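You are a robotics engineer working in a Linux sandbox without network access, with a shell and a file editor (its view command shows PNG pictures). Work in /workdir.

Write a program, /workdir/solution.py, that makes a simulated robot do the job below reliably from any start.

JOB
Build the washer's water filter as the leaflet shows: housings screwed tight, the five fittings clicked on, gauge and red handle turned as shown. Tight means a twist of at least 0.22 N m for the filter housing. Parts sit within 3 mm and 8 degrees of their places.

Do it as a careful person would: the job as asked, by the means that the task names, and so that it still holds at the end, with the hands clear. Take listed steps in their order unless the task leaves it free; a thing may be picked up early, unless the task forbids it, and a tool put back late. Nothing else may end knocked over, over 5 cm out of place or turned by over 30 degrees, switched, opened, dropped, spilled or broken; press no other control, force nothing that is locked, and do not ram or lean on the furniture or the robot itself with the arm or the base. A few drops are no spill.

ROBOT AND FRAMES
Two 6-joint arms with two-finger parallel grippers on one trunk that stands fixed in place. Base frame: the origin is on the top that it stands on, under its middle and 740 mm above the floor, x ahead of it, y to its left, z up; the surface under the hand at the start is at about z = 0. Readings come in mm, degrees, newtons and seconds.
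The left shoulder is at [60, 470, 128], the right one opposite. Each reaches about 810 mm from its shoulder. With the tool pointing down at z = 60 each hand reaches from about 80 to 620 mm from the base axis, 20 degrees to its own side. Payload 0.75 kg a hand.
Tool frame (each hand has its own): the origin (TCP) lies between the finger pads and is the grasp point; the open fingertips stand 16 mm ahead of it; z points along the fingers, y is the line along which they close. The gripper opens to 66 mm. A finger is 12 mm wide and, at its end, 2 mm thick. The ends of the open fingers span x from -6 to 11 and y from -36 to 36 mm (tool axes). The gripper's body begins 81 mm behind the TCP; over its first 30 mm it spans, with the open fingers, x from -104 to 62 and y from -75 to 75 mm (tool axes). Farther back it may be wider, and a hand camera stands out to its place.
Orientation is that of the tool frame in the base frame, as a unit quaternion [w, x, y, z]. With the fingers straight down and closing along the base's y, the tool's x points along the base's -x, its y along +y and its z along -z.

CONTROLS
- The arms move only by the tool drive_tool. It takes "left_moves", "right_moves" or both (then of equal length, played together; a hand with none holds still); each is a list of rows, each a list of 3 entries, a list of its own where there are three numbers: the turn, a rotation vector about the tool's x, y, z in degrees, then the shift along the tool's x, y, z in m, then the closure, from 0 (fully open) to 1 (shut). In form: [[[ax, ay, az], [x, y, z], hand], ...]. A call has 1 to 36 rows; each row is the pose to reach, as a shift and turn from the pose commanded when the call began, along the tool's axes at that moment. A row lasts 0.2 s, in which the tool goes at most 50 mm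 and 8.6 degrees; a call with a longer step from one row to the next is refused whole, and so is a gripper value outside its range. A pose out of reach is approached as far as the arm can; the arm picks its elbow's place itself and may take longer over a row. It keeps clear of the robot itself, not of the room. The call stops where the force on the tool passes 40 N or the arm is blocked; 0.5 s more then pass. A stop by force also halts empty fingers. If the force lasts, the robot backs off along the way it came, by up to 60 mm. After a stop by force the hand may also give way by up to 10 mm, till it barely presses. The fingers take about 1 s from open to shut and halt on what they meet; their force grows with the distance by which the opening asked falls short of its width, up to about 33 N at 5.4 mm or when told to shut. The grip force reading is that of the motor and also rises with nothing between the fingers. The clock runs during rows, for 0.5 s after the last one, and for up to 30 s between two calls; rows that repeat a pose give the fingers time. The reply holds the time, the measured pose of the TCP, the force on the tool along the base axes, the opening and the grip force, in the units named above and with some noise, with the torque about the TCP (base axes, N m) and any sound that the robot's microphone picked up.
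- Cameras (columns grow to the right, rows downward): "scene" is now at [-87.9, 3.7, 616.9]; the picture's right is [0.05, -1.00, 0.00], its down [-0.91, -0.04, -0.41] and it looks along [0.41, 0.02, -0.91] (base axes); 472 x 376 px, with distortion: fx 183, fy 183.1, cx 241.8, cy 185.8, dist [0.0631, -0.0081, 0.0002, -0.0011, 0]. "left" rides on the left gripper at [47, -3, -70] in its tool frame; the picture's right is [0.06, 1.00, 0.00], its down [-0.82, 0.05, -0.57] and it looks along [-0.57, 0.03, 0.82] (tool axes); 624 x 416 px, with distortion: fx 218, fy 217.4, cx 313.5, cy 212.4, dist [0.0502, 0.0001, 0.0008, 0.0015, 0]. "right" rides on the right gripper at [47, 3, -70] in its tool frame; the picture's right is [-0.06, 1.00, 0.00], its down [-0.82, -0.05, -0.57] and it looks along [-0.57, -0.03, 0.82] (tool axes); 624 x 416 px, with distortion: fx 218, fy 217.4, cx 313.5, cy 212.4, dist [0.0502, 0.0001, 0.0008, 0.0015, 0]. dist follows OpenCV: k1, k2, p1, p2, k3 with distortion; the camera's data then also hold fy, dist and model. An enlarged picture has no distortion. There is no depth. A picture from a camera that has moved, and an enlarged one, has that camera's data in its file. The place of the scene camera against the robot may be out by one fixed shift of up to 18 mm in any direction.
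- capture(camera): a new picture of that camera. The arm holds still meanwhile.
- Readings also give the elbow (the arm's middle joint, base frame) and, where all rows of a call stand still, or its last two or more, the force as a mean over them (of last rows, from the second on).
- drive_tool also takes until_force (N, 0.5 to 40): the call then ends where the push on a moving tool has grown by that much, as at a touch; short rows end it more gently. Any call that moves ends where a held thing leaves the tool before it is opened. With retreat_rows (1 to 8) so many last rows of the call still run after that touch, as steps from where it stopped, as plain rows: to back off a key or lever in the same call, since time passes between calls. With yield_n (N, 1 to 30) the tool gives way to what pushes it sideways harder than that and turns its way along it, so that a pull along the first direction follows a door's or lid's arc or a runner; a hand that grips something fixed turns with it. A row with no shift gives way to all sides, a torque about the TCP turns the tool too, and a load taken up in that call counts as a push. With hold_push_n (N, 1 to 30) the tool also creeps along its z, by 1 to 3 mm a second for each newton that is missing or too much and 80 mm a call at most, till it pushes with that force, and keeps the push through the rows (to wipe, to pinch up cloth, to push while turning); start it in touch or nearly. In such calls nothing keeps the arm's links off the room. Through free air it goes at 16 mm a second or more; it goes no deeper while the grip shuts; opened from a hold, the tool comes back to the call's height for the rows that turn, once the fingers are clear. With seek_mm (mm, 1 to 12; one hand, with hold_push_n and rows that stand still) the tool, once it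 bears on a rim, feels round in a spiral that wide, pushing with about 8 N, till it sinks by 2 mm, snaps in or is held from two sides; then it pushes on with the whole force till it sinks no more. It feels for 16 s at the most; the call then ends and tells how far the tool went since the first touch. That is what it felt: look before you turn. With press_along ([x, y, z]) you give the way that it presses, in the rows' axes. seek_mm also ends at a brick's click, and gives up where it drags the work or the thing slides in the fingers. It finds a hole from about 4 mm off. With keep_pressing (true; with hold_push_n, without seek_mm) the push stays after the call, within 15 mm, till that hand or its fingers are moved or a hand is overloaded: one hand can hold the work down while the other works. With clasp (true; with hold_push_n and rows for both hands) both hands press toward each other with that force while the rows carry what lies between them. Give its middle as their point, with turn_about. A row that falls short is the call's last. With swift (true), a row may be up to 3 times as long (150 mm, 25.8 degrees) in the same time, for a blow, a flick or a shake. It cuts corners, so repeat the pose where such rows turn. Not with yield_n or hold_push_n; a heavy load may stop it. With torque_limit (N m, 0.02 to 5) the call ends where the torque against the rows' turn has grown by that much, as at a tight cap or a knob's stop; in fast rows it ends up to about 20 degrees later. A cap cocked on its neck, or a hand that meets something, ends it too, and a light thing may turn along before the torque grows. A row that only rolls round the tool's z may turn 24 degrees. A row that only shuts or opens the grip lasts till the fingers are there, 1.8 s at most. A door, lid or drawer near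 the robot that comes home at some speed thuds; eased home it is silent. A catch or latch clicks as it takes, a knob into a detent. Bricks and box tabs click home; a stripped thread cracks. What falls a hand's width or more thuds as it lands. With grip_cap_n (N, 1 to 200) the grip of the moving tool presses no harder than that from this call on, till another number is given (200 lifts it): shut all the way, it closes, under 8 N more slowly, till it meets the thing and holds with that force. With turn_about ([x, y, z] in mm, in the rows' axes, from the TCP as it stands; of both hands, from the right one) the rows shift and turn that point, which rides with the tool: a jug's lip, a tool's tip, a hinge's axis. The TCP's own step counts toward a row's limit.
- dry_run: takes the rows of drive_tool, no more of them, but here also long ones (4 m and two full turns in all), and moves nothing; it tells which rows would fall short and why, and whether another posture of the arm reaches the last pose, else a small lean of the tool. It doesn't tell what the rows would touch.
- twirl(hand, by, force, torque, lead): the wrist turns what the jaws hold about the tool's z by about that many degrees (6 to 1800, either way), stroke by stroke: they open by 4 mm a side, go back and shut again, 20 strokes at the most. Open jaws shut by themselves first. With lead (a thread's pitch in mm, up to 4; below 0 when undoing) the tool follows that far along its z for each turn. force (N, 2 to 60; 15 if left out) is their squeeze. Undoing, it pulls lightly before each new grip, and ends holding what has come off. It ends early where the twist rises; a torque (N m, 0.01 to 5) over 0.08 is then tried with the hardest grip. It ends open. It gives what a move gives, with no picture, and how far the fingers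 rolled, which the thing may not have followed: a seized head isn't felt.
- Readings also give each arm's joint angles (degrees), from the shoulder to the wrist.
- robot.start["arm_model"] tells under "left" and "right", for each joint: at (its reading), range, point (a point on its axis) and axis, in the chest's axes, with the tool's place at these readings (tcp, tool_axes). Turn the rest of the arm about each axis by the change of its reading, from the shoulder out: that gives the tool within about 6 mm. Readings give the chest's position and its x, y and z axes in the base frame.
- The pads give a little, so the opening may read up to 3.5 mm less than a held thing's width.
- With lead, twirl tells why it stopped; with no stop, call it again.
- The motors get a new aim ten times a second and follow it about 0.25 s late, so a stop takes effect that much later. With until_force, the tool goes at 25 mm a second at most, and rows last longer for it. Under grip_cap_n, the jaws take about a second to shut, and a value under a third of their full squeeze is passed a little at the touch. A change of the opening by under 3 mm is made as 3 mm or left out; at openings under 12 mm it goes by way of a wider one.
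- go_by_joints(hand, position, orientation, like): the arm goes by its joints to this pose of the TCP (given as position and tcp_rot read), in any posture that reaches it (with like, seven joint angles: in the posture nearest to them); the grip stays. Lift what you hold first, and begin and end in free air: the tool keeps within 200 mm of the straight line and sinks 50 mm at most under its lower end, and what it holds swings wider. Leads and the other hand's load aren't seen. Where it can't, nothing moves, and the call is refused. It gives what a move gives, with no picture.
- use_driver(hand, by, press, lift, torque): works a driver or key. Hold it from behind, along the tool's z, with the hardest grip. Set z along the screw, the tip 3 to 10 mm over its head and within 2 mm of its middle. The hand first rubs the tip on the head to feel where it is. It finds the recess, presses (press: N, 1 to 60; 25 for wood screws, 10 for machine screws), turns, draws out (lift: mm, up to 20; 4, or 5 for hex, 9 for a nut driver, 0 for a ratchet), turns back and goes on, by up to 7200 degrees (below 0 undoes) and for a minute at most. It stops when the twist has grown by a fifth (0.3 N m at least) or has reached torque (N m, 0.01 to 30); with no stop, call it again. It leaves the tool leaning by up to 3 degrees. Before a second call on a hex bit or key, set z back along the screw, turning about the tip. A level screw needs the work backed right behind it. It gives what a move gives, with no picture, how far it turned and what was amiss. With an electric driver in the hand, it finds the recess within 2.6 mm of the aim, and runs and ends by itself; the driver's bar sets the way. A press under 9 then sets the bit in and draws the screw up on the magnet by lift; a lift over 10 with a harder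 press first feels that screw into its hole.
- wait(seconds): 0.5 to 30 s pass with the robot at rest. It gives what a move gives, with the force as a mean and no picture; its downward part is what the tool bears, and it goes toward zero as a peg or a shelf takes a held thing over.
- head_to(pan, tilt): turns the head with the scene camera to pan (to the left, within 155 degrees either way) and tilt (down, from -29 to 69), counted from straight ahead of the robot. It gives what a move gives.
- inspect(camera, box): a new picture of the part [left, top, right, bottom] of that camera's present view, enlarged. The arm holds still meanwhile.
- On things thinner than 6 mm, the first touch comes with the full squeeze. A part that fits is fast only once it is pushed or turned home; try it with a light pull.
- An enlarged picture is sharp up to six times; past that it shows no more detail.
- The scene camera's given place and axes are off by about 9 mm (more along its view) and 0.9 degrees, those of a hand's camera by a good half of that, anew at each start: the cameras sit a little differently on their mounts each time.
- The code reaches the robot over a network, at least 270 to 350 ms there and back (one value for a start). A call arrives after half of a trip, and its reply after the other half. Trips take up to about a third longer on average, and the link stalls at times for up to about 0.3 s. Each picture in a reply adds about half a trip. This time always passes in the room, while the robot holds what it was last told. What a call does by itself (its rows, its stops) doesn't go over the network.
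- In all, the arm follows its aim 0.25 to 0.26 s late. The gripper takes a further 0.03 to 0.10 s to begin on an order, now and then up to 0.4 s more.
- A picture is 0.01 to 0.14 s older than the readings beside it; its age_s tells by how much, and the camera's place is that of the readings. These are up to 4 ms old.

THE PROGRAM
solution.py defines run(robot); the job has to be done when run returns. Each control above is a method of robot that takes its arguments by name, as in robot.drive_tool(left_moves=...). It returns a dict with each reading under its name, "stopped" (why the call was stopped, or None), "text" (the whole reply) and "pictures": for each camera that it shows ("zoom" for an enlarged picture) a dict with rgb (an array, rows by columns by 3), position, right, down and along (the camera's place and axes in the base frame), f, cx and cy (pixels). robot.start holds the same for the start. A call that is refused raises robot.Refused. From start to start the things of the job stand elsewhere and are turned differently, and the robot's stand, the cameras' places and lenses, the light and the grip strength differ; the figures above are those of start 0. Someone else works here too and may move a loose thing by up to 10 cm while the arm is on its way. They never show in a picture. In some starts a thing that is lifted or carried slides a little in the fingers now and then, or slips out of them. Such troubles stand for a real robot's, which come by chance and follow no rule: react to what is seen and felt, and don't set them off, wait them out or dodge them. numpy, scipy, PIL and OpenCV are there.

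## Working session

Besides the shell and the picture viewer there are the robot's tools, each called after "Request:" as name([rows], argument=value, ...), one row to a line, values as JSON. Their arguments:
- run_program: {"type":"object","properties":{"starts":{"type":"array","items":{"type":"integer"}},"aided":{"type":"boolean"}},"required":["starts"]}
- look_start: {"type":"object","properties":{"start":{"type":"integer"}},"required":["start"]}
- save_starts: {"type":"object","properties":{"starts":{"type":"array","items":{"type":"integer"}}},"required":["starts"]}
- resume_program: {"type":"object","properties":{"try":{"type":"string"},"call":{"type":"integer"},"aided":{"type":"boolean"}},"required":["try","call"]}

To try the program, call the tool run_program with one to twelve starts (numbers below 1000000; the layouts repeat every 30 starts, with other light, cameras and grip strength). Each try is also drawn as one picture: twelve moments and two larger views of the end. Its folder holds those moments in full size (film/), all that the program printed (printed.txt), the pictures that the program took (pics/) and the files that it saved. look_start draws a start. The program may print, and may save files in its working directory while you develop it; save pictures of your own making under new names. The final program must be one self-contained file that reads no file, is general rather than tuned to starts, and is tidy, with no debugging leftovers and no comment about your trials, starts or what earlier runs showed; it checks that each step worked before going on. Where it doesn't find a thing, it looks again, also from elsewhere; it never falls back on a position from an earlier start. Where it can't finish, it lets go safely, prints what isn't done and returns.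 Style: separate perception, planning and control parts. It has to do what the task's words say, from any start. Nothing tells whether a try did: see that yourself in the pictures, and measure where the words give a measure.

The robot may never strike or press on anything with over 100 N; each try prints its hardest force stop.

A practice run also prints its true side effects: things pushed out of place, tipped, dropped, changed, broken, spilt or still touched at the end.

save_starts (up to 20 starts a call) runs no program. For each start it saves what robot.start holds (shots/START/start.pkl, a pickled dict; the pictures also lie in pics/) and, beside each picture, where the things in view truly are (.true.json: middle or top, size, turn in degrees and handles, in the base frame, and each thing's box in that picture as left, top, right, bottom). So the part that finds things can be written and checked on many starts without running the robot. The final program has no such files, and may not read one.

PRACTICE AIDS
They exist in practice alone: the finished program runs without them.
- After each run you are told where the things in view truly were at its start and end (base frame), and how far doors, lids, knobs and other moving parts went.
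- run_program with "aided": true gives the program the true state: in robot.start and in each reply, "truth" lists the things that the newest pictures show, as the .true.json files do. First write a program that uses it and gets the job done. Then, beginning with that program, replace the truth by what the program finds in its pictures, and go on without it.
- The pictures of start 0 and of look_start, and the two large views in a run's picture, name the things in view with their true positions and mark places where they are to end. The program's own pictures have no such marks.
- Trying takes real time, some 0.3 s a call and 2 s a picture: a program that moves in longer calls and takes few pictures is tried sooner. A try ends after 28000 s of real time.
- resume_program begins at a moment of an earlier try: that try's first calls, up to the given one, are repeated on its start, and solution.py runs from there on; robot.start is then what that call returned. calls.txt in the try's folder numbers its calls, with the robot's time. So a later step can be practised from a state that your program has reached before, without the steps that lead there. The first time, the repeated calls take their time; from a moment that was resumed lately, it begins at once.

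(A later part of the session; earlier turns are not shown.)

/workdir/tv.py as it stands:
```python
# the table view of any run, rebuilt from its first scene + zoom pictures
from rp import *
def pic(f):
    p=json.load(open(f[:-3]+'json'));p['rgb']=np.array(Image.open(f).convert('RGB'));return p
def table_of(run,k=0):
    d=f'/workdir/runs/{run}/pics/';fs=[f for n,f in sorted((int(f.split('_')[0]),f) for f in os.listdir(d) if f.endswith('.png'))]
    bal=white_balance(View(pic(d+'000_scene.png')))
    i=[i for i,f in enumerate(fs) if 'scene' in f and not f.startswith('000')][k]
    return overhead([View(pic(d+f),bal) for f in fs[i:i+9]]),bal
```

```bash
cd /workdir && cat src/m_eyes.py && cat src/c_models.py
```

```text
# ======================================================================================
# Perception: keeping the world and the calibration up to date with the three cameras
# ======================================================================================

SEARCH_ORDER = (SEDIMENT, CARBON, RESIN, HOUSING, COLLAR, GAUGE, HANDLE, OUTLET, INLET, CAP)


class Eyes:
    def __init__(self, link, world, hands):
        self.link, self.world, self.hands, self.calibration = link, world, hands, world.calibration
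        self.balance = {name: white_balance(View(picture)) for name, picture in link.robot.start["pictures"].items()}

    def view(self, name, box=None):
        reply = self.link.call("inspect", camera=name, box=box) if box else self.link.call("capture", camera=name)
        return View(next(iter(reply["pictures"].values())), self.balance[name])

    def camera(self, name, view):
        return self.calibration.camera(name, view.stated)

    def robot(self, name):
        """The robot's bodies that a camera may see."""
        bodies = []
        for hand in self.hands.values():
            if hand.name == name:
                bodies.append((gripper_solids(hand.reading("width"))[:4], hand.pose()))
            else:
                bodies += arm_bodies(hand.arm, hand.joints(), hand.reading("width"))
        return bodies

    def scan(self, name, view, things, doubt=1.0):
        scan = Scan(view, self.camera(name, view), things, self.world.fixtures() + self.robot(name), doubt)
        if self.world.table is not None:
            scan.keep_within(self.world.table)
        return scan

    def candidates(self, scan, part, leaning, hints=()):
        """Convincing finds of a part, the best first: large, mostly in the picture and, if leaning, propped."""
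        kind, props = part.kind, Space(self.world.things(without=part) + self.world.fixtures())

        def convincing(find):
            points = apply(find.pose, kind.skin)
            return (find.area > 0.12 * kind.radius * max(kind.radius, kind.height) and find.share > 0.33
                    and find.score > (0.5 if askew(find.pose) else 0.4)
                    and scan.view.inside(2 * scan.pixel(points)).mean() > 0.7
                    and (not leaning or props.distances(points, 10).min() < 6))

        seeds = scan.seeds(kind)
        finds = scan.search(kind, self.world.floor, seeds[:3], leaning) + [scan.around(kind, T) for T in hints]
        if not any(map(convincing, finds)):
            finds = scan.search(kind, self.world.floor, seeds[3:8], leaning)
        return sorted(filter(convincing, finds), key=lambda find: -find.merit())

    # ---------------------------------------------------------------- the head camera

    def table_view(self):
        """The whole table from above, joined from enlarged pictures."""
        views = [self.view("scene")]
        whole = views[0]
        for x, y in itertools.product((90, 420), (-435, -145, 145, 435)):
            corners = list(itertools.product((x - 200, x + 200), (y - 180, y + 180), (0, 60)))
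            pixels = np.clip(whole.project(apply(inverse(whole.stated), corners)), 0, [whole.width, whole.height])
            views.append(self.view("scene", [*pixels.min(0).tolist(), *pixels.max(0).tolist()]))
        return overhead(views)

    def find_manifold(self, name, view, doubt):
        scan = self.scan(name, view, [], doubt)
        finds = [find for find in scan.search(MANIFOLD, lambda spot: 0.0, scan.seeds(MANIFOLD)[:4]) if find.score > 0.4]
        DEV.note("  manifold search", [(round(f.area), round(f.score, 2)) for f in finds])  #D
        if finds:
            spot = scan.ground(scan.pixel(apply(finds[0].pose, UP * PLATE_TOP)), PLATE_TOP)
            self.calibration.place_manifold(pose(spot, finds[0].pose[:3, :3]))
        return bool(finds)

    def find_furniture(self, view, doubt):
        """Find the leaflet's board and the table's edges."""
        self.world.leaflet = self.world.table = None
        scan = self.scan("scene", view, self.world.things(), doubt)
        self.world.table = scan.table_edges()
        for find in scan.search(LEAFLET, lambda spot: 0.0, scan.seeds(LEAFLET)[:2])[:1]:
            R = rot_z(heading(find.pose[:, 0]))
            foot = LEAFLET.solids[0].corners[0] * [0, 1, 1]
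            spot = scan.ground(scan.pixel(apply(find.pose, foot)), foot[2])
            self.world.leaflet = pose(spot - R @ (foot + [0, 6, 0]), R)

    def find_parts(self, name, view, doubt=1.0, leaning=False, before=()):
        """Look for the loose parts whose places aren't known: also where parts of their kinds were before, and,
        if one was lost, on its seats."""
        scan = self.scan(name, view, self.world.things(), doubt)
        for kind in SEARCH_ORDER:
            for part in self.world.missing(kind):
                seats = self.world.free_seats(kind) if kind in self.world.lost_at else []
                hints = [self.world.manifold() @ pose((*at, kind.home + rise)) for at in seats for rise in (0, 8, 16)]
                finds = self.candidates(scan, part, leaning, hints + [T for other, T in before if other is kind])
                if finds:
                    part.pose = self.with_dial(kind, scan, finds[0].pose)
                    scan.explain([(kind.solids, part.pose)])
                    DEV.found(part, finds[0])  #D

    def survey(self, view, doubt=1.0):
        """Find all loose parts afresh; those that are hidden now keep the places where they were seen."""
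        before = [(part.kind, part.pose) for part in self.world.loose() if part.pose is not None]
        for part in self.world.loose():
            part.pose = None
        self.find_parts("scene", view, doubt, before=before)
        eye, bodies = self.camera("scene", view)[:3, 3], self.world.things() + self.robot("scene") + self.world.stand
        for kind, T in before:
            lost, middle = self.world.missing(kind), kind.middle(T)
            found = [kind.middle(part.pose) for part in self.world.loose(kind) if part.pose is not None]
            if not lost or any(np.linalg.norm(other - middle) < kind.radius for other in found):
                continue
            sight = cast(bodies, eye, unit(middle - eye)[None])[0][0]
            if sight < np.linalg.norm(middle - eye) - kind.radius - kind.height:
                lost[0].pose = T
            else:
                self.world.lose(lost[0], middle)

    # ---------------------------------------------------------------- the hand cameras

    def sight_fingers(self, name, view):
        """Learn how a hand's camera is mounted from the outline of the open fingers."""
        nominal, solids = self.calibration.nominal[name], finger_solids(self.hands[name].reading("width"))
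        prior = carried(spread(4, 0.5), inverse(nominal))
        fits = [fit_body(view, solids, inverse(nominal @ pose(UP * z)), prior, reach=24) for z in range(-20, 21, 4)]
        fit = max(fits, key=lambda fit: fit.edges)
        DEV.note("  fingers", name, round(fit.score, 2), fit.edges, difference(inverse(fit.pose), nominal))  #D
        if fit.score > 0.45:
            self.calibration.update(self.calibration.tool_in(name), fit, spread(0.3, 0.25))

    def sight_manifold(self, name, view, load=()):
        """Refine the calibration by a view of the manifold. Gives its pose as this view shows it, as it is known
        if little of it shows, or None if it isn't there."""
        predict = self.calibration.manifold_in(name, view.stated)
        for attempt in range(3):
            guess, doubt = self.calibration.expect(predict)
            wobble, back = carried(self.calibration.WOBBLE, guess), inverse(self.camera(name, view))
            others = [(solids, back @ T) for solids, T in self.world.things()[1:] + self.robot(name) + list(load)]
            stray = 3 * math.sqrt(np.trace(doubt[:3, :3]) + 4 * np.trace(doubt[3:, 3:]))
            pixels = stray * view.f[0] / abs(inverse(guess)[2, 3])
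            fit = fit_body(view, MANIFOLD.solids, guess, 4 * (doubt + wobble), others, float(np.clip(pixels, 6, 40)))
            DEV.note("    manifold", name, round(fit.score, 2), fit.edges, "px", round(pixels), difference(fit.pose, guess))  #D
            if fit.edges > (8 if pixels < 12 else 25) and fit.score > 0.47 + 3.5 / fit.edges:
                self.calibration.update(predict, fit, wobble)
                return inverse(back) @ fit.pose
            glimpse = pixels < 16 and (fit.information is None or fit.score > 0.35 and fit.edges < 70)
            unmoved = attempt == 1 and fit.score > 0.35 and np.linalg.norm(difference(fit.pose, guess)[:3]) < 3
            if glimpse or unmoved:
                return self.world.manifold()
            if attempt == 0:
                self.calibration.loosen((8, 8, 3))
            elif attempt == 1 and not self.find_manifold(name, view, 3.0):
                return None

    def with_dial(self, kind, scan, T):
        """A standing gauge's pose turned as its dial shows; any other pose as it is."""
        yaw = dial_yaw(scan.view, inverse(scan.camera) @ T) if kind is GAUGE and posture_of(T) == UPRIGHT else None
        return T @ pose(R=rot_z(yaw or 0.0))

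    def sight_part(self, name, part, closely=False):
        """Refine a resting part's pose, or find where it has gone; gives whether it is about where it was."""
        kind, before = part.kind, part.pose
        scan = self.scan(name, self.view(name), self.world.things(without=part))
        guesses = [before]
        if not closely and kind in (HOUSING, CAP):
            guesses.append(before @ pose(UP * kind.height, rotation([0, 180, 0])))
        finds = [scan.refine(kind, T, 2.5) if closely else scan.around(kind, T) for T in guesses]
        find = finds[-1] if finds[-1].merit() > 1.1 * finds[0].merit() else finds[0]
        DEV.note("    part", [(round(f.area), round(float(f.share), 2), round(f.score, 2)) for f in finds], difference(find.pose, before), DEV.error(kind, find.pose))  #D
        if find.share < 0.15 or find.score < 0.4 or find.share + find.score < 0.85:
            others = [other for leaning in (False, True) for other in self.candidates(scan, part, leaning)
                      if np.linalg.norm(kind.middle(other.pose) - kind.middle(before)) < 150]
            odds = 0.85 if kind in self.world.lost_at else 0.7
            find = max(others + [find], key=lambda find: find.merit() * (odds if askew(find.pose) else 1.0))
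            DEV.note("    searched", round(find.area), round(float(find.share), 2), round(find.score, 2), difference(find.pose, before), DEV.error(kind, find.pose))  #D
        if find.share < 0.15 or find.score < 0.2 or find.share + find.score < 0.55:
            self.world.lose(part, kind.middle(before))
            raise Trouble(f"the {kind.name} is not where it was")
        part.pose = self.with_dial(kind, scan, find.pose)
        change = difference(part.pose, before)
        return np.linalg.norm(change[:3]) < 12 and np.linalg.norm(change[3:]) < 12

    def sight_held(self, name, view, kind, held):
        """Refine a held part's pose in the tool's frame, allowing that it has slid in the fingers."""
        mount, back = self.calibration.mount(name), inverse(self.camera(name, view))
        others = [(solids, back @ T) for solids, T in self.world.things() + self.robot(name)]
        pad = pose(PAD)
        about = inverse(pad) @ held

        def fitted(slide, shift, turn, reach):
            guess = inverse(mount) @ nudged(pad, slide) @ about
            prior = carried(spread(shift, turn), about) + spread(0, (0, 0, 6 * (kind is HANDLE)))
            return fit_body(view, kind.solids, guess, prior, others, reach)

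        fit = fitted(np.zeros(6), (1.2, 0.4, 1.2), (2.0, 1.0, 0.7) if kind is COLLAR else (0.3, 0.5, 0.5), 7)
        for turn in (0, -12, 12) if fit.score < 0.6 else (0,):
            wide = fitted(np.array([0, 0, 0, 0, turn, 0]), (5, 0.5, 5), (2 if kind is COLLAR else 0.3, 8, 1), 24)
            fit = wide if wide.score > fit.score + 0.12 and wide.edges > 1.15 * fit.edges else fit
        DEV.note("    held", round(fit.score, 2), fit.edges, difference(mount @ fit.pose, held), "g", (mount @ fit.pose)[:3, 3])  #D
        if fit.score < 0.3:
            return held
        yaw = dial_yaw(view, fit.pose) if kind is GAUGE and held[2, 2] < -0.7 else None
        return mount @ fit.pose @ pose(R=rot_z(yaw or 0.0))

    def sight_seated(self, name, part):
        """The mounted part's pose against its seat, or None if it doesn't show there."""
        view, kind = self.view(name), part.kind
        M = self.sight_manifold(name, view)
        if M is None:
            raise Trouble("the manifold is not where it was")
        scan = self.scan(name, view, self.world.things(part, M))
        tilt = 4.0 if kind is COLLAR else 1.5 if kind in CARTRIDGES else 0.7
        back, prior = inverse(scan.camera), spread((0.7, 0.7, 3), (tilt, tilt, 5))
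        fits = [fit_body(view, kind.solids, back @ M @ part.seat @ T, prior, scan.bodies, 7) for T in perches(kind)]
        possible = [fit for fit in fits if kind.lowest(scan.camera @ fit.pose) > kind.home - 3]
        fit = max(possible or fits, key=lambda fit: fit.score * math.sqrt(fit.edges))
        T = scan.camera @ fit.pose
        offset, share = difference(self.with_dial(kind, scan, T), M @ part.seat), scan.match(kind, T).share
        DEV.note("    seated", round(fit.score, 2), fit.edges, offset, round(float(share), 2), DEV.seated(part))  #D
        white_topped = kind is GAUGE or kind in CARTRIDGES
        needle = kind is GAUGE and dial_yaw(view, fit.pose) is not None
        return offset if needle or fit.score > 0.35 and (share > 0.03 or white_topped) else None
# ======================================================================================
# Models of the things (z runs from a part's mouth to its top) and of the robot
# ======================================================================================

TABLE, WHITE, GREY, DARK = (160, 148, 112), (185, 185, 165), (104, 104, 96), (42, 40, 34)
BLUE, NAVY, CLEAR, GREEN = (41, 74, 126), (42, 66, 98), (88, 93, 82), (42, 84, 43)
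ORANGE, RED, RUBBER = (178, 93, 30), (141, 43, 33), (97, 52, 36)
YELLOW, BRASS, BLACK = (113, 96, 43), (115, 82, 20), (34, 34, 30)

PLATE_TOP, DISC_TOP, PEG_TOP, CUP_TOP, PIN_TOP = 34.0, 38.5, 50.7, 55.7, 68.0
PEGS = [(x, -36.0) for x in (-138.0, -66.0, 0.0, 66.0, 138.0)]
CUPS = [(x, 28.0) for x in (-88.0, 0.0, 88.0)]
THREAD_TOP, THREAD_TURN = 50.5, 1080.0
OPEN_WIDTH, FINGERTIP = 66.0, 16.0


def shade(colour, share):
    return tuple(share * c for c in colour)


def manifold_solids():
    solids = [box((-164.6, 164.6), (-63.7, 63.7), (0.0, PLATE_TOP - 2), (122, 116, 92), WHITE, weight=0.3)]
    for at, floor in zip(CUPS, ((95, 85, 40), (30, 30, 27), (28, 55, 28))):
        solids += [Tube(22.0, PLATE_TOP - 2, CUP_TOP, shade(WHITE, 0.9), WHITE, 18.4, (75, 72, 58), at),
                   Tube(18.4, PLATE_TOP, PLATE_TOP + 1, floor, at=at, weight=0),
                   Tube(6.1, PLATE_TOP, PIN_TOP - 2, (97, 97, 87), (130, 130, 122), at=at)]
    for at, disc in zip(PEGS, (BLUE, RED, BLACK, (125, 125, 118), ORANGE)):
        solids += [Tube(10.95, PLATE_TOP, DISC_TOP, disc, shade(disc, 1.15), at=at),
                   Tube(5.9, DISC_TOP, PEG_TOP, BRASS, shade(BRASS, 1.25), at=at)]
    return solids


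def coupling_solids(colour):
    return [Tube(12.5, 0, 20.4, colour, colour, 6.2, shade(colour, 0.35)), Tube(10.5, 20.4, 22.3, colour),
            Tube(7.85, 22.3, 39.6, GREY), Tube(6.0, 39.6, 41.8, GREY, GREY, 4.2, BLACK), Tube(8.6, 31.5, 33.6, BLACK)]


def handle_solids():
    half = [(21.8, 18.0), (23.6, 19.8), (23.6, 28.2), (21.8, 30.0)]
    profile = half + [(-x, z) for x, z in reversed(half)]
    return [Tube(11.8, 0, 20, RED, shade(RED, 0.8), 6.6, shade(RED, 0.35)),
            Prism(*[[(x, y, z) for x, z in profile] for y in (-4.0, 4.0)], RED)]


def cartridge_solids(colour):
    return [Tube(17.5, 0, 4, shade(WHITE, 0.5), WHITE, 6.6, BLACK), Tube(17.4, 4, 88, colour, BLACK),
            Tube(17.5, 88, 92, shade(WHITE, 0.75), WHITE, 6.6, BLACK)]


@dataclass(frozen=True, eq=False)
class Kind:
    """A sort of thing: how it looks, how it is gripped from above and how it goes home."""
    name: str
    solids: list
    keys: list              # the colours by which it is looked for
    radius: float
    height: float
    grip: float = 0.0       # the TCP's height over the mouth
    width: float = 0.0      # between the fingers
    entry: float = 0.0      # the mouth's height where it first meets its seat
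    home: float = 0.0       # the mouth's height when it is home
    press: float = 0.0      # the opening with which the fingertips press on its top

    def skin(self):
        return skin(self.solids, 7)

    def middle(self, T):
        return T[:3, 3] + T[:3, 2] * self.height / 2

    def lowest(self, T):
        return apply(T, self.skin)[:, 2].min()


def coupling(name, colour):
    return Kind(name + " coupling", coupling_solids(colour), [colour], 12.5, 41.8,
                grip=21.0, width=25.0, entry=PEG_TOP, home=DISC_TOP, press=8.0)


def cartridge(name, colour):
    return Kind(name + " cartridge", cartridge_solids(colour), [colour], 17.5, 92.0,
                grip=80.0, width=35.0, entry=PIN_TOP, home=PLATE_TOP + 1, press=22.0)


MANIFOLD = Kind("manifold", manifold_solids(), [WHITE], 165.0, PIN_TOP)
LEAFLET = Kind("leaflet", [Prism(*[[(x, -96, 3), (x, 96, 0), (x, 50, 264)] for x in (-210, 210)], shade(WHITE, 0.9))],
               [WHITE], 210.0, 262.0)
INLET, OUTLET = coupling("inlet", BLUE), coupling("outlet", ORANGE)
HANDLE = Kind("valve handle", handle_solids(), [RED], 12.0, 30.0, grip=23.0, width=24.0, entry=PEG_TOP, home=DISC_TOP)
CAP = Kind("bleed cap", [Tube(10.5, 0, 14, BLACK, shade(BLACK, 1.4), 6.2, shade(BLACK, 0.3)),
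                         Tube(10.5, 14, 18.7, BLACK, shade(BLACK, 1.4))],
           [DARK], 10.5, 18.7, grip=20.0, width=21.0, entry=PEG_TOP, home=DISC_TOP)
GAUGE = Kind("pressure gauge", [Tube(12.3, 0, 19.2, shade(BRASS, 0.8), BRASS, 6.2, shade(BRASS, 0.3)),
                                Tube(20.5, 19.2, 34.2, (105, 98, 75), (125, 122, 105)),
                                Tube(18.9, 33.2, 34.3, shade(WHITE, 1.08))],
             [WHITE, BRASS], 20.5, 34.3, grip=34.0, width=41.0, entry=PEG_TOP, home=DISC_TOP)
COLLAR = Kind("collar", [Tube(27.0, 0, 8.7, shade(RUBBER, 0.6), RUBBER, 22.9, shade(RUBBER, 0.55))],
              [shade(RUBBER, 0.8)], 27.0, 8.7, grip=20.0, width=4.0, entry=CUP_TOP, home=PLATE_TOP, press=48.0)
SEDIMENT, CARBON, RESIN = cartridge("sediment", YELLOW), cartridge("carbon", BLACK), cartridge("resin", GREEN)
HOUSING = Kind("housing", [Tube(27.0, 0, 15.8, NAVY, NAVY, 23.7, shade(NAVY, 0.7)),
                           Tube(26.0, 15.8, 70.1, CLEAR, bore=24.0),
                           Tube(27.0, 70.1, 89.3, NAVY), Tube(24.5, 89.3, 92.0, NAVY)],
               [NAVY], 27.0, 92.0, grip=86.0, width=54.0, entry=PLATE_TOP + 93, home=PLATE_TOP + 9)
FITTINGS, CARTRIDGES = (INLET, HANDLE, CAP, GAUGE, OUTLET), (SEDIMENT, CARBON, RESIN)
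HEADED = (HANDLE, GAUGE)        # the parts that have to be turned as the leaflet shows


def finger_solids(opening):
    solids = []
    for side in (1, -1):
        ends = []
        for (x0, x1), (inner, outer), z in (((-1.4, 8.65), (0.0, 1.6), FINGERTIP), ((-25.2, 22.2), (6.5, 31.8), -52.0)):
            y0, y1 = side * (opening / 2 + inner), side * (opening / 2 + outer)
            ends.append([(x0, y0, z), (x1, y0, z), (x1, y1, z), (x0, y1, z)])
        solids.append(Prism(*ends, DARK))
    return solids


def gripper_solids(opening):
    """The fingers, their carriages, the rail, the hand camera and the bracket behind it."""
    inner, outer = opening / 2 + 6.5, opening / 2 + 32
    carriages = [box((-25, 22), ys, (-81, -52), DARK) for ys in ((inner, outer), (-outer, -inner))]
    rail = [box((x, x + 30), (-75, 75), (-111, -81), DARK) for x in (-30, 0)]
    return finger_solids(opening) + carriages + rail + [box((40, 62), (-13, 13), (-90, -66), DARK),
                                                        box((-118, -60), (-23, 23), (-157, -100), DARK)]


def rod(start, end, radius):
    """A dark round bar between two points, as a body."""
    way = np.subtract(end, start)
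    return [Tube(radius, 0, np.linalg.norm(way), DARK)], pose(start, turn_onto(UP, way + [1e-3, 0, 0]))


def stand_bodies(shoulders):
    """The camera's pole and the feet of the arms."""
    foot = [Tube(50, 0, 50, GREY), box((-36, 36), (-36, 36), (50, 64), DARK), Tube(35, 64, 130, DARK)]
    bodies = [(foot, np.eye(4)), rod((0, 0, 125), (-160, 0, 580), 27)]
    for x, y, z in shoulders:
        bodies += [rod((x, y, 0), (x, y, 22), 112), rod((x, y, 0), (x, y, z + 30), 75),
                   ([box((-220, -60), (-65, 65), (0, 80), DARK)], pose((x, y, 0)))]
    return bodies


def arm_bodies(arm, q, opening):
    elbow, wrist, T = arm.chain(q)
    return [rod(arm.shoulder, elbow, 65), rod(elbow, wrist, 55), rod(wrist, apply(T, (0, 0, -111)), 42),
            (gripper_solids(opening), T)]
```

```bash
cd /workdir && cat src/p_job.py
```

```text
# ======================================================================================
# Control: taking, putting down and mounting the parts
# ======================================================================================

TIGHT_TWIST, ROLL_FRICTION = 0.36, 0.07     # N m, as the motors tell them
NUDGE = (1.0, 1.0, 0.4)                     # how far work on the manifold may shift and turn it


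@dataclass
class Hold:
    """A part in a hand, with its pose in the tool's frame."""
    hand: Hand
    part: Part
    grasp: Grasp
    held: np.ndarray

    def pose(self):
        return self.hand.pose() @ self.held

    def body(self):
        return self.part.kind.solids, self.pose()

    def slipped(self):
        return self.hand.reading("width") < min(self.grasp.width / 2, 8)

    def actual_grasp(self):
        return replace(self.grasp, tool=inverse(self.held))


class Builder:
    def __init__(self, robot):
        self.link = Link(robot)
        self.calibration = Calibration(robot.start)
        self.world = World(self.calibration, self.reaches)
        self.hands = {name: Hand(self.link, self.calibration, name) for name in HANDS}
        self.eyes = Eyes(self.link, self.world, self.hands)
        self.hold = None
        DEV.attach(self)  #D

    # ---------------------------------------------------------------- getting about

    def room(self, hand):
        other = next(other for other in self.hands.values() if other is not hand)
        bodies = self.world.things() + self.world.fixtures() + arm_bodies(other.arm, other.joints(), OPEN_WIDTH)
        return Room(hand.arm, bodies)

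    def travel(self, hand, T):
        load = apply(self.hold.held, self.hold.part.kind.skin) if self.hold else None
        opening = max(hand.opening, hand.reading("width"))
        hand.follow(self.room(hand).route(hand.joints(), hand.goal(T), opening, load))

    def rest_pose(self, hand):
        side = np.sign(hand.arm.shoulder[1])
        return pose((230, side * 520, 300), tool_axes(side * 15))

    def park(self, *hands):
        for hand in hands:
            if np.linalg.norm((hand.pose() - self.rest_pose(hand))[:3, 3]) > 40:
                self.travel(hand, self.rest_pose(hand))

    def use(self, name):
        self.park(*[hand for hand in self.hands.values() if hand.name != name])
        return self.hands[name]

    def reaches(self, name, T):
        return (self.hands[name] if self.hold else self.use(name)).reaches(T)

    # ---------------------------------------------------------------- getting to know the table

    def viewpoint(self, hand, spot, back, turn, tilt, height):
        """A pose that looks at a spot from the hand's own side, moved towards the shoulder till it is free."""
        room, home = self.room(hand), unit((hand.arm.shoulder - spot) * [1, 1, 0])
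        axes = tool_axes(heading(-home) + np.sign(hand.arm.shoulder[1]) * turn, tilt)
        for further, higher in itertools.product(range(0, 200, 20), (0, 40)):
            T = pose(spot + home * (back + further) + UP * (height + higher), axes)
            q = hand.arm.joints(T)
            if hand.arm.slack(q) > 8 and min(room.gaps(q, OPEN_WIDTH)) > 25:
                return T

    def calibrate(self, hand):
        """Look at the manifold from six sides, which shows the arm's errors."""
        looks = ((110, 0, 0, 190), (110, -80, 0, 150), (60, 80, 0, 150),
                 (40, 0, 25, 150), (120, 30, -25, 170), (170, -30, 15, 150))
        for look in looks:
            T = self.viewpoint(hand, self.world.manifold()[:3, 3], *look)
            if T is not None:
                self.travel(hand, T)
                view = self.eyes.view(hand.name)
                self.eyes.sight_fingers(hand.name, view)
                self.eyes.sight_manifold(hand.name, view)
        self.calibration.refit()
        self.park(hand)

    def prepare(self):
        eyes = self.eyes
        for hand in self.hands.values():
            hand.resync()
            hand.follow([hand.goal(self.rest_pose(hand))])
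        for pan, tilt in ((0, 61), (15, 69), (-15, 50)):
            self.link.call("head_to", pan=pan, tilt=tilt)
            table = eyes.table_view()
            if eyes.find_manifold("scene", table, 4.0):
                break
        else:
            raise Trouble("the manifold is not to be seen")
        eyes.find_furniture(table, 4.0)
        eyes.survey(table, 3.0)
        for hand in self.hands.values():
            self.calibrate(hand)
        for part in self.world.parts:
            part.pose = None
        eyes.sight_manifold("scene", table)
        eyes.find_furniture(table, 1.0)
        eyes.survey(table)
        DEV.note("state", self.calibration.state)  #D
        for kind in SEARCH_ORDER:
            self.hunt(kind, everywhere=True)

    def resurvey(self):
        self.park(*self.hands.values())
        table = self.eyes.table_view()
        self.calibration.loosen((2, 2, 1))
        self.eyes.sight_manifold("scene", table)
        self.eyes.survey(table)

    def hunt(self, kind, everywhere=False):
        """Search for a missing part with the hand cameras from all sides, first where it was lost."""
        missing, spots = len(self.world.missing(kind)), [self.world.lost_at[kind]] if kind in self.world.lost_at else []
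        if everywhere:
            spots.append(self.world.manifold()[:3, 3])
            spots += [np.array([x, side * y, 0]) for side in (-1, 1) for x, y in ((450, 130), (420, 420), (60, 180))]
        for spot, (turn, leaning) in itertools.product(spots, ((0, False), (110, False), (-110, False), (30, True))):
            if len(self.world.missing(kind)) < max(missing, 1):
                return
            hand = self.use("left" if spot[1] > 0 else "right")
            T = self.viewpoint(hand, spot, 0, turn, 0, 200)
            if T is not None:
                hand.opening = OPEN_WIDTH
                self.travel(hand, T)
                self.eyes.find_parts(hand.name, self.eyes.view(hand.name), leaning=leaning)

    # ---------------------------------------------------------------- taking and putting down

    def take(self, move):
        """Pick a part up; gives False if it has to be planned anew because the part has moved."""
        hand, part, grasp, kind = self.use(move.hand), move.part, move.grasp, move.part.kind
        away, distance = approach(kind, part.pose, grasp)

        def above(height):
            return shifted(part.pose @ grasp.tool, away * height)

        hand.opening = grasp.opening()
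        self.travel(hand, above(distance))
        if not self.eyes.sight_part(hand.name, part):
            return False
        hand.line(above(distance - 15))
        hand.line(above(14))
        if not self.eyes.sight_part(hand.name, part, closely=True):
            hand.line(shifted(hand.pose(), away * (distance - 14)))
            return False
        self.pick(hand, part, grasp)
        return True

    def pick(self, hand, part, grasp):
        """From just above a part, close in on it, grip it and lift it."""
        away, distance = approach(part.kind, part.pose, grasp)
        T = part.pose @ grasp.tool
        hand.settle(shifted(T, 7 * away), T, 1.5)
        free = hand.reading("wrist_force")[2]
        hand.advance(T)
        if hand.reading("wrist_force")[2] > free + 6:       # a fingertip bears on something
            hand.line(shifted(hand.pose(), 1.5 * UP))
        width = hand.grip(0.0)
        DEV.status(hand, "  gripped")  #D
        if not max(grasp.width - 4.5, 1.5) < width < grasp.width + 3:
            raise Trouble(f"the fingers closed to {width} mm on the {part.kind.name}")
        held = inverse(hand.pose()) @ part.pose
        held[1, 3] -= apply(held, apply(grasp.tool, PAD))[1]
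        self.hold, part.pose, part.turned = Hold(hand, part, grasp, held), None, 0.0
        hand.line(shifted(hand.pose(), away * distance))
        self.check_hold()

    def check_hold(self, view=None):
        hold = self.hold
        hand, kind = hold.hand, hold.part.kind
        if hold.slipped():
            raise Trouble(f"the {kind.name} has slipped out of the fingers")
        hold.held = self.eyes.sight_held(hand.name, view or self.eyes.view(hand.name), kind, hold.held)

    def let_go(self, opening, away, distance):
        hand, self.hold = self.hold.hand, None
        hand.withdraw(opening, away * distance)

    def put_down(self, postures, at, aside=None):
        hold = self.hold
        hand, part = hold.hand, hold.part
        planner = Planner(self.world, part, at)
        wishes = [(grasp, posture, where) for where in (aside, hand.arm.shoulder) for posture in postures
                  for grasp in (hold.actual_grasp(), hold.grasp)]
        rests = (planner.put_down(hand.name, *wish)[1] for wish in wishes)
        rest = next((T for T in rests if T is not None), None)
        if rest is None:
            raise Trouble(f"there is no room to put the {part.kind.name} down")
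        away, distance = approach(part.kind, rest, hold.grasp)

        def above(height):
            return shifted(rest @ inverse(hold.held), UP * height)

        DEV.note("  put down at", rest[:3, 3], posture_of(rest))  #D
        self.travel(hand, above(distance))
        hand.line(above(20))
        self.check_hold()
        hand.settle(above(7), above(0), 2.5)
        for height in (0.5, -1.5, -3.5, -5.5, -7.5):
            hand.advance(above(height))
            DEV.status(hand, f"    lowered {height} {(hand.pose() - above(0))[:3, 3]}")  #D
            if (hand.pose() - above(height))[2, 3] > 2.0:
                break
        part.pose = shifted(rest, (hold.pose() - rest)[:3, 3] * [1, 1, 0])
        self.let_go(hold.grasp.opening(), away, distance)
        self.eyes.sight_part(hand.name, part)

    # ---------------------------------------------------------------- mounting

    def press_down(self, hand, part, tool_at, height_now, end, entry, most):
        """Go down to the end, a fitting till it snaps, with no more force than it takes and with little before
        the entry is passed, steering against any drift. Gives the height reached."""
        heard, push, drift, height = len(self.link.sounds), 0.0, np.zeros(3), height_now()
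        end -= 3.0 if part.kind in FITTINGS else 0.5
        for _ in range(40):
            try:
                hand.advance(shifted(tool_at(max(height - 3.5, end - 0.5)), -drift), push)
            except Halted:
                if height > entry - 2.5:
                    raise
            before, height = height, min(height, height_now())
            DEV.status(hand, f"    push {push} height {height:.1f} off {(hand.pose() - tool_at(height))[:2, 3]}")  #D
            if "snap" in " ".join(self.link.sounds[heard:]):
                part.snapped = True
                return end
            entered, stuck, force = height < entry - 2.5, before - height < 1.0, hand.reading("wrist_force")
            off = (hand.pose() - tool_at(height))[:3, 3] * [1, 1, 0]
            drift = np.clip(drift + 0.7 * entered * (off - np.clip(off, -0.7, 0.7)), -4, 4)
            push += 4.0 * stuck
            strained = force[2] > min(most + 8, 36) or self.hold and np.linalg.norm(force) > 34
            at_end = height < end + 2 * (part.kind in CARTRIDGES and stuck and push > 16)
            if at_end or push > (most if entered else 5.0) or strained and stuck or not hand.in_step:
                break
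        if part.kind in CARTRIDGES and hand.in_step:        # it would keep any lean that the push has given it
            hand.centre(tool_at(height_now()), 6.0)
        return height

    def line_up(self, seat, height, offset=(0, 0)):
        """Bring the held part over its seat by sight; gives the tool's pose at any height, and the present height."""
        hold = self.hold
        hand, kind = hold.hand, hold.part.kind

        def tool_at(z):
            return M @ pose((*(seat[:2, 3] + offset), z), seat[:3, :3]) @ inverse(hold.held)

        for _ in range(4):
            view = self.eyes.view(hand.name)
            M = self.eyes.sight_manifold(hand.name, view, [hold.body()])
            if M is None:
                raise Trouble("the manifold is not where it was")
            self.check_hold(view)
            miss = difference(hold.pose(), tool_at(height) @ hold.held)
            DEV.note("    miss", miss)  #D
            if np.linalg.norm(miss[:2]) > 25 or angle_between(hold.held[:3, 2], inverse(hold.grasp.tool)[:3, 2]) > 20:
                raise Trouble(f"the {kind.name} can't be lined up with its seat")
            if np.linalg.norm(miss[:2]) < 2.5 and miss[2] < 9 and np.linalg.norm(miss[3:]) < 2.5:
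                break
            hand.line(tool_at(height + 5))
        hand.settle(tool_at(height), tool_at(height - 15))
        return tool_at, lambda: (inverse(M) @ hold.pose())[2, 3]

    def mount(self, at):
        """Set the held part on its seat and push it as far as the grip allows."""
        hold = self.hold
        hand, part, kind = hold.hand, hold.part, hold.part.kind
        cost, seat = Planner(self.world, part, at).seating(hand.name, hold.grasp)
        if cost == np.inf:
            raise Trouble(f"the hand can't reach the seat of the {kind.name}")
        over = self.world.manifold() @ shifted(seat, UP * (kind.entry - kind.home + (14 if kind is HOUSING else 22)))
        self.travel(hand, over @ inverse(hold.held))
        entry, end, most = kind.entry, kind.home, 24.0
        if kind is COLLAR:
            entry, end, most = CUP_TOP + 1, CUP_TOP - 2.5, 4.0
        if kind is HOUSING:
            tool_at, _ = self.line_up(seat, entry + 6)
            hand.line(tool_at(CUP_TOP + 10))
            entry, end, most = CUP_TOP, THREAD_TOP, 5.0
        for offset in ((0, 0), (0, 0), (1, 0), (-1, 0), (0, 1), (0, -1)):
            tool_at, height_now = self.line_up(seat, entry + 4, offset)
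            part.felt = self.press_down(hand, part, tool_at, height_now, end, entry, most)
            if part.felt < entry - 2.5:
                break
            hand.line(tool_at(entry + 9))
        else:
            raise Trouble(f"the {kind.name} does not go onto its seat")
        part.seat = seat
        self.calibration.loosen(NUDGE)
        self.let_go(14.0 if kind is COLLAR else hold.grasp.opening(), UP, 32)

    def press_home(self, hand, part, rise, most):
        """Press on the top of a mounted part with the fingertips."""
        kind, M = part.kind, self.world.manifold()
        axes = tool_axes(heading(hand.pose()[:3, 1]) - 90)

        def tool_at(z):
            return pose(apply(M, (*part.seat[:2, 3], z + kind.height)) - axes @ (3.6, 0, FINGERTIP), axes)

        start = max(kind.entry - kind.height if kind is COLLAR else 0, kind.home + max(rise, 0)) + 5
        hand.line(tool_at(start + 12))
        hand.grip(kind.press)
        hand.settle(tool_at(start), tool_at(start - 15))
        self.calibration.loosen(NUDGE)
        part.felt = self.press_down(hand, part, tool_at, lambda: start + (hand.pose() - tool_at(start))[2, 3],
                                    kind.home, np.inf, most)
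        hand.withdraw(kind.press, (tool_at(start + 18) - hand.pose())[:3, 3])
        hand.grip(OPEN_WIDTH)

    def level_collar(self, part, T):
        """Press a collar that hangs at T down by its high side; if that side lies on the rim, set it on anew."""
        at, uphill = tuple(part.seat[:2, 3]), unit(UP - T[2, 2] * T[:3, 2])
        hand = self.hover(part, (heading(uphill) + 90, heading(uphill) - 90))
        wall = apply(T, UP * COLLAR.height / 2) + 25 * uphill
        if wall[2] < CUP_TOP + 2:
            return self.press_home(hand, part, T[2, 3] - COLLAR.home, 12.0)
        across = hand.pose()[:3, 1]
        grasp = grasp_at(COLLAR, heading(across) - 90, side=-np.sign(across @ uphill))
        part.seat, part.pose = None, pose(wall - 25 * unit(uphill * [1, 1, 0]) - UP * COLLAR.height / 2)
        hand.opening = 13.0
        hand.line(shifted(part.pose @ grasp.tool, UP * 18))
        self.pick(hand, part, grasp)
        self.mount(at)

    def hover(self, part, yaws=SPINS):
        """Bring the best hand above a mounted part, with one of these headings."""
        planner = Planner(self.world, part, tuple(part.seat[:2, 3]))
        name = min(HANDS, key=lambda name: planner.access(name, yaws)[0])
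        cost, T = planner.access(name, yaws)
        if cost == np.inf:
            raise Trouble(f"neither hand gets above the {part.kind.name}")
        hand = self.use(name)
        hand.opening = OPEN_WIDTH
        self.travel(hand, T)
        return hand

    def hand_above(self, part):
        spot = (self.world.manifold() @ part.seat)[:2, 3]
        near = [hand for hand in self.hands.values() if np.linalg.norm(hand.pose()[:2, 3] - spot) < 45]
        return near[0] if near else self.hover(part)

    def finish(self, part):
        """See that a mounted part is home, and help it there."""
        kind, at = part.kind, tuple(part.seat[:2, 3])
        for attempt in range(5):
            hand = self.hand_above(part)
            offset = self.eyes.sight_seated(hand.name, part)
            if part.snapped:
                return
            if offset is None:
                hand = self.hover(part, heading(hand.pose()[:3, 1]) - 90 + np.arange(60, 301, 15))
                offset = self.eyes.sight_seated(hand.name, part)
            if offset is None:
                self.world.lose(part, hand.pose()[:3, 3])
                raise Trouble(f"the {kind.name} is not on its seat")
            T = nudged(self.world.manifold() @ part.seat, offset)
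            if kind is HOUSING:
                return self.screw(hand, part)
            down = offset[2] < 1.0 + 0.4 * attempt and part.felt < kind.home + (2.0 + 0.4 * attempt if attempt else 0)
            if kind is COLLAR and offset[2] < 3.0 or kind in CARTRIDGES and down:
                return
            if kind is COLLAR:
                self.level_collar(part, T)
            elif kind in HEADED and abs(offset[5]) > 6:
                part.pose, part.seat = T, None
                self.install(kind, at)
            else:
                self.press_home(hand, part, offset[2], min(36.0 + 16 * attempt, 68.0))
        raise Trouble(f"the {kind.name} does not go home")

    # ---------------------------------------------------------------- screwing

    def screw(self, hand, part):
        """Turn a housing in strokes until it is tight, and see that it has gone down all the way."""
        for _ in range(14):
            tight = self.stroke(hand, part)
            self.calibration.loosen(NUDGE)
            if tight:
                offset = self.eyes.sight_seated(hand.name, part)
                if offset is None or offset[2] < 2.5:
                    return
                raise Trouble("the housing has jammed on its thread")
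        raise Trouble("the housing does not get tight")

    def stroke(self, hand, part):
        """Grip the housing and roll the wrist as far as there is room, near the thread's end in small steps.
        Gives whether the twist has risen to that of a tight housing."""
        sense, M = hand.arm.sense, self.world.manifold()

        def tool_at(roll, rise=0.0):
            mouth = np.interp(part.turned, (0, THREAD_TURN), (THREAD_TOP, HOUSING.home))
            q = hand.arm.joints(pose(apply(M, (*part.seat[:2, 3], mouth + 79 + rise)), tool_axes(0)))
            return hand.arm.tool([*q[:5], sense * roll])

        def is_free(roll):
            return min(room.gaps(hand.arm.joints(tool_at(roll)), OPEN_WIDTH)) > 3

        room = Room(hand.arm, self.world.things(without=part) + self.world.fixtures())
        first, last = longest_run(range(-155, 156, 10), is_free)
        if last - first < 40:
            raise Trouble("there is no room to turn the housing")
        hand.opening = OPEN_WIDTH
        for roll in range(first, last - 39, 40):            # the stroke begins where the manifold shows
            self.travel(hand, tool_at(roll, 34))
            seen = self.eyes.sight_manifold(hand.name, self.eyes.view(hand.name))
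            if seen is not None:
                break
        else:
            raise Trouble("the manifold is not where it was")
        M = seen
        hand.line(tool_at(roll, 8))
        hand.settle(tool_at(roll, 4), tool_at(roll, -4))
        hand.advance(tool_at(roll))
        if abs(hand.grip(0.0) - HOUSING.width) > 4:
            raise Trouble("the housing is not between the fingers")
        hand.way[5], twist = sense, 0.0
        while roll < last and twist < TIGHT_TWIST:
            remaining = THREAD_TURN - 10 - part.turned
            step = 1.0 if twist > 0.12 else float(np.clip(remaining, 2.0 if remaining > -50 else 4.0, 80.0))
            step = min(step, last - roll)
            roll, part.turned = roll + step, part.turned + step
            hand.advance(tool_at(roll), 8.0)
            twist = hand.reading("wrist_torque")[2] - ROLL_FRICTION
            DEV.status(hand, f"    turned {part.turned} lag {roll - sense * hand.arm.joints(hand.pose())[5]:.1f} off {(hand.pose() - tool_at(roll))[:3, 3]}")  #D
        hand.withdraw(OPEN_WIDTH, UP * 34)
        return twist >= TIGHT_TWIST

    # ---------------------------------------------------------------- the job

    def clear_hand(self, hand, gently):
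        """Leave whatever a hand was doing, with its fingers empty and clear."""
        hold = self.hold if self.hold and self.hold.hand is hand else None
        if hold and hold.slipped():
            self.world.lose(hold.part, hand.pose()[:3, 3])
            self.world.adopt(hold.part, hold.pose())
            hold = self.hold = None
        if hold and not gently:
            hand.touch_down()
            self.world.lose(hold.part, hand.pose()[:3, 3])
            hold = self.hold = None
        if not hold and hand.opening < hand.reading("width") - 1:
            hand.grip(min(OPEN_WIDTH, hand.reading("width") + 16))
        if not hand.in_step or hand.pose()[2, 3] < 200:
            hand.back_off(50)
        if hold:
            self.put_down((UPRIGHT, LYING), None, hand.arm.shoulder)

    def recover(self):
        """Get both hands empty and out of the way, and look at the table afresh."""
        self.world.setbacks += [(hand.name, hand.pose()) for hand in self.hands.values()]
        for attempt in range(4):
            try:
                for hand in self.hands.values():
                    self.clear_hand(hand, gently=attempt < 2)
                self.resurvey()
                for kind in list(self.world.lost_at):
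                    self.hunt(kind)
                return
            except Exception as trouble:
                print(f"While clearing the hands: {trouble}")
                DEV.note("TROUBLE in recover", trouble if isinstance(trouble, Trouble) else traceback.format_exc())  #D

    def install(self, kind, at):
        """Bring a loose part onto its seat, by as many moves as it takes."""
        for _ in range(12):
            if self.world.missing(kind) == self.world.loose(kind):
                self.hunt(kind, everywhere=True)
            for part in self.world.loose(kind):
                if part.pose is not None:
                    self.world.adopt(part, part.pose)
            if self.world.mounted(kind, at):
                return self.world.mounted(kind, at)
            move = plan_move(self.world, kind, at)
            DEV.note(f" move {move.part.kind.name} {move.hand} lean {move.grasp.lean} cost {move.cost:.1f} -> {move.posture}")  #D
            if not self.take(move):
                continue
            if move.posture is None:
                self.mount(at)
                return move.part
            self.put_down([move.posture], at if move.aside is None else None, move.aside)
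        raise Trouble(f"the {kind.name} does not get to its seat")

    def attempt(self, task, action):
        """Try an action up to four times, clearing up after each failure; gives whether it is done."""
        for _ in range(4):
            try:
                action()
                return True
            except Exception as trouble:
                print(f"{task}: {trouble}")
                DEV.note("TROUBLE", trouble if isinstance(trouble, Trouble) else traceback.format_exc())  #D
                self.recover()
        return False

    def complete(self, kind, at):
        DEV.note(f"== {kind.name} {at}")  #D
        return self.attempt(kind.name, lambda: self.finish(self.world.mounted(kind, at) or self.install(kind, at)))

    def build(self):
        """Work through the leaflet, leaving open any cup that lacks a part; gives the steps not done."""
        if not self.attempt("looking round", self.prepare):
            return STEPS
        undone = []
        for stage in STAGES:
            blocked = [step for step in stage if any(step[1] == at for _, at in undone)]
            failed = [step for step in stage if step not in blocked and not self.complete(*step)]
            undone += blocked + [step for step in failed if not self.complete(*step)]
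        self.attempt("clearing the hands", lambda: self.park(*self.hands.values()))
        return undone


def run(robot):
    undone = Builder(robot).build()
    print("Not done: " + ", ".join(kind.name for kind, _ in undone) if undone else "The water filter is built.")
```

```bash
cd /workdir && cat t22.py t13.py t11.py; cat rp.py
```

```text
# t22.py RUN name calls..: all finds of a kind in a view, with their errors
from rp import *
from tv import *
run,what=sys.argv[1:3];R=Run(run);kind=KIND[what]
for n in map(int,sys.argv[3:]):
    E=R.eyes(n);name,v=R.view(n);W=E.world
    if name=='scene':
        v=overhead([R.view(k)[1] for k in range(n-8,n+1)]);t=R.truth(n-8).get(what)
    else: t=R.truth(n).get(what)
    for p in W.loose(kind): p.pose=None
    scan=E.scan(name,v,W.things());seeds=scan.seeds(kind)
    print(n,name,t and (t['centre'],t['tilt']),'seeds',[scan.ground(s,25)[:2].round() for s in seeds[:5]])
    for f in scan.search(kind,W.floor,seeds[:3])[:3]:
        print('   ',kind.middle(f.pose).round(),round(angle_between(f.pose[:3,2],UP)),round(f.area),round(float(f.share),2),round(f.score,2))
# replay of sight_part: python3 t13.py pattern RUN...
from rp import *
def looks(run,pat):
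    R=Run(run);kind=None;last=None;seen=set()
    for l in open(R.d+'/log.txt'):
        w=l.split()
        if len(w)<2 or not w[0].isdigit(): continue
        n=int(w[0])
        if w[1]=='move': kind=next(k for k in SEARCH_ORDER if k.name in l);count=0;last=None;m=n;down=None
        if w[1]=='put': down=1
        if w[1]=='part' and re.search(pat,kind.name) and not down:
            E=R.eyes(n);name=R.view(n)[0];H=E.hands[name]
            E.world.table=R.snap(m)['table']
            ps=[p for p in E.world.loose(kind) if p.pose is not None]
            if not ps: continue
            p=min(ps,key=lambda p:np.linalg.norm(kind.middle(p.pose)-H.pose()[:3,3]))
            if count and last is not None: p.pose=last
            DEV.truth=R.calls[n-1][2].get('truth') or [];notes=[];DEV.note=lambda *a:notes.append(' '.join(map(str,a)))
            try: r=E.sight_part(name,p,closely=count>0);last=p.pose
            except Trouble as t: r='LOST'
            count+=1
            print(run[4:],n,kind.name,r,'| old',l[l.index('part')+5:l.index('] [')+1],l[l.index('err'):].strip() if 'err' in l else '','| new',notes[-1][4:].split(' [ ')[0].split(' [-')[0],notes[-1][notes[-1].find('err'):] if 'err' in notes[-1] else '')
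for r in sys.argv[2:]: looks(r,sys.argv[1])
# survey regression: python3 t11.py RUN...
from tv import *
def first_survey(run,show=False):
    R=Run(run);t,bal=table_of(run)
    n=[i+1 for i,c in enumerate(R.calls) if c[0]=='capture'][0]
    st=dict(START);C=Calibration(START);C.nominal=R.first['nominal']
    W=World(C,lambda *a:True)
    class L: readings=R.readings(n)
    L.robot=type('R',(),dict(start=START))
    E=Eyes(L,W,{h:Hand(L,C,h) for h in HANDS})
    DEV.note=lambda *a:print(a[1],end=" ") if a[0]=="  table" else None
    ok=E.find_manifold('scene',t,4.0);E.find_furniture(t,4.0);t0=time.time();E.survey(t,3.0);dt=time.time()-t0
    truth={}
    for c in R.calls[n-1:n+8]:
        for x in c[2].get('truth') or []: truth[x['name'],tuple(x['centre'])]=x
    truth=list(truth.values());M=[x for x in truth if 'manifold' in x['name']][0]
    fix=truth_pose(M)@inverse(W.manifold());out=[]
    for p in W.parts:
        if p.pose is None: out.append(p.kind.name+' NONE');continue
        m=apply(fix,p.kind.middle(p.pose));d=min(np.linalg.norm((m-x['centre'])[:2]) for x in truth if KIND[x['name']] is p.kind)
        if d>14: out.append(f'{p.kind.name} {d:.0f}')
    Lf=[x for x in truth if 'leaflet' in x['name']]
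    print(run,ok,bal,'leaflet',None if W.leaflet is None or not Lf else ((fix@W.leaflet)[:2,3]-Lf[0]['centre'][:2]).round(),out,round(dt,1))
    if show:
        S=E.scan('scene',t,W.things());im=u8(t.rgb).copy()
        for s,T in W.things()+[(LEAFLET.solids,W.leaflet)]: draw(t,s,inverse(S.camera)@T,im=im)
        sheet([im,np.dstack([u8(cv2.resize(S.strange*(0.4+0.6*S.open),None,fx=2,fy=2)*255)]*3)],'v/a.png',2,0.7)
if __name__=='__main__':
    for r in sys.argv[1:]: first_survey(r,len(sys.argv)==2)
# replay helper: R=Run('017_start0'); R.view(n) -> (name, View, calibration, readings)
from dev import *
import os,re
from PIL import Image
START=pickle.load(open('/workdir/shots/0/start.pkl','rb'))
class Run:
    def __init__(s,name):
        s.d='/workdir/runs/'+name;s.calls,s.snaps=pickle.load(open(s.d+'/log.pkl','rb'))
        fs=sorted((int(f.split('_')[0]),f) for f in os.listdir(s.d+'/pics') if f.endswith('.png') and not f.startswith('000'))
        ns=[i+1 for i,c in enumerate(s.calls) if c[3] is not None]
        s.files=dict(zip(ns,[f for _,f in fs[-len(ns):]]));s.first=s.snaps[min(s.snaps)]
    def snap(s,n): return s.snaps[max([k for k in s.snaps if k<=n] or [min(s.snaps)])]
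    def cal(s,n):
        C=Calibration(START);C.nominal=s.first['nominal'];C.state=s.calls[n-1][3].copy();C.covariance=s.snap(n)['cov'].copy();return C
    def readings(s,n): return next(s.calls[i][2] for i in range(n-1,-1,-1) if 'left_position' in s.calls[i][2])
    def view(s,n):
        f=s.d+'/pics/'+s.files[n];p=json.load(open(f[:-3]+'json'));p['rgb']=np.array(Image.open(f).convert('RGB'))
        name=s.calls[n-1][1]['camera'];return name,View(p,s.first['balance'][name])
    def eyes(s,n):
        C=s.cal(n);W=World(C,lambda *a:True);S=s.snap(n);W.leaflet=S['leaflet'];W.table=S.get('table')
        for p,(a,b,*_) in zip(W.parts,S['parts']): p.pose,p.seat=a,b
        class L: readings=s.readings(n)
        L.robot=type('R',(),dict(start=START))
        E=Eyes(L,W,{h:Hand(L,C,h) for h in HANDS});E.balance=s.first['balance']
        E.view=lambda name,box=None: s.view(n)[1]
        return E
    def truth(s,n): return {t['name']:t for t in s.calls[n-1][2].get('truth',[])}
    def sheet(s,ns,out,cols=3,sc=0.7):
        ns=[n for n in ns if n in s.files];sheet([u8(s.view(n)[1].rgb) for n in ns],out,cols,sc,ns)
DEV.note=lambda *a: print(*a)
```

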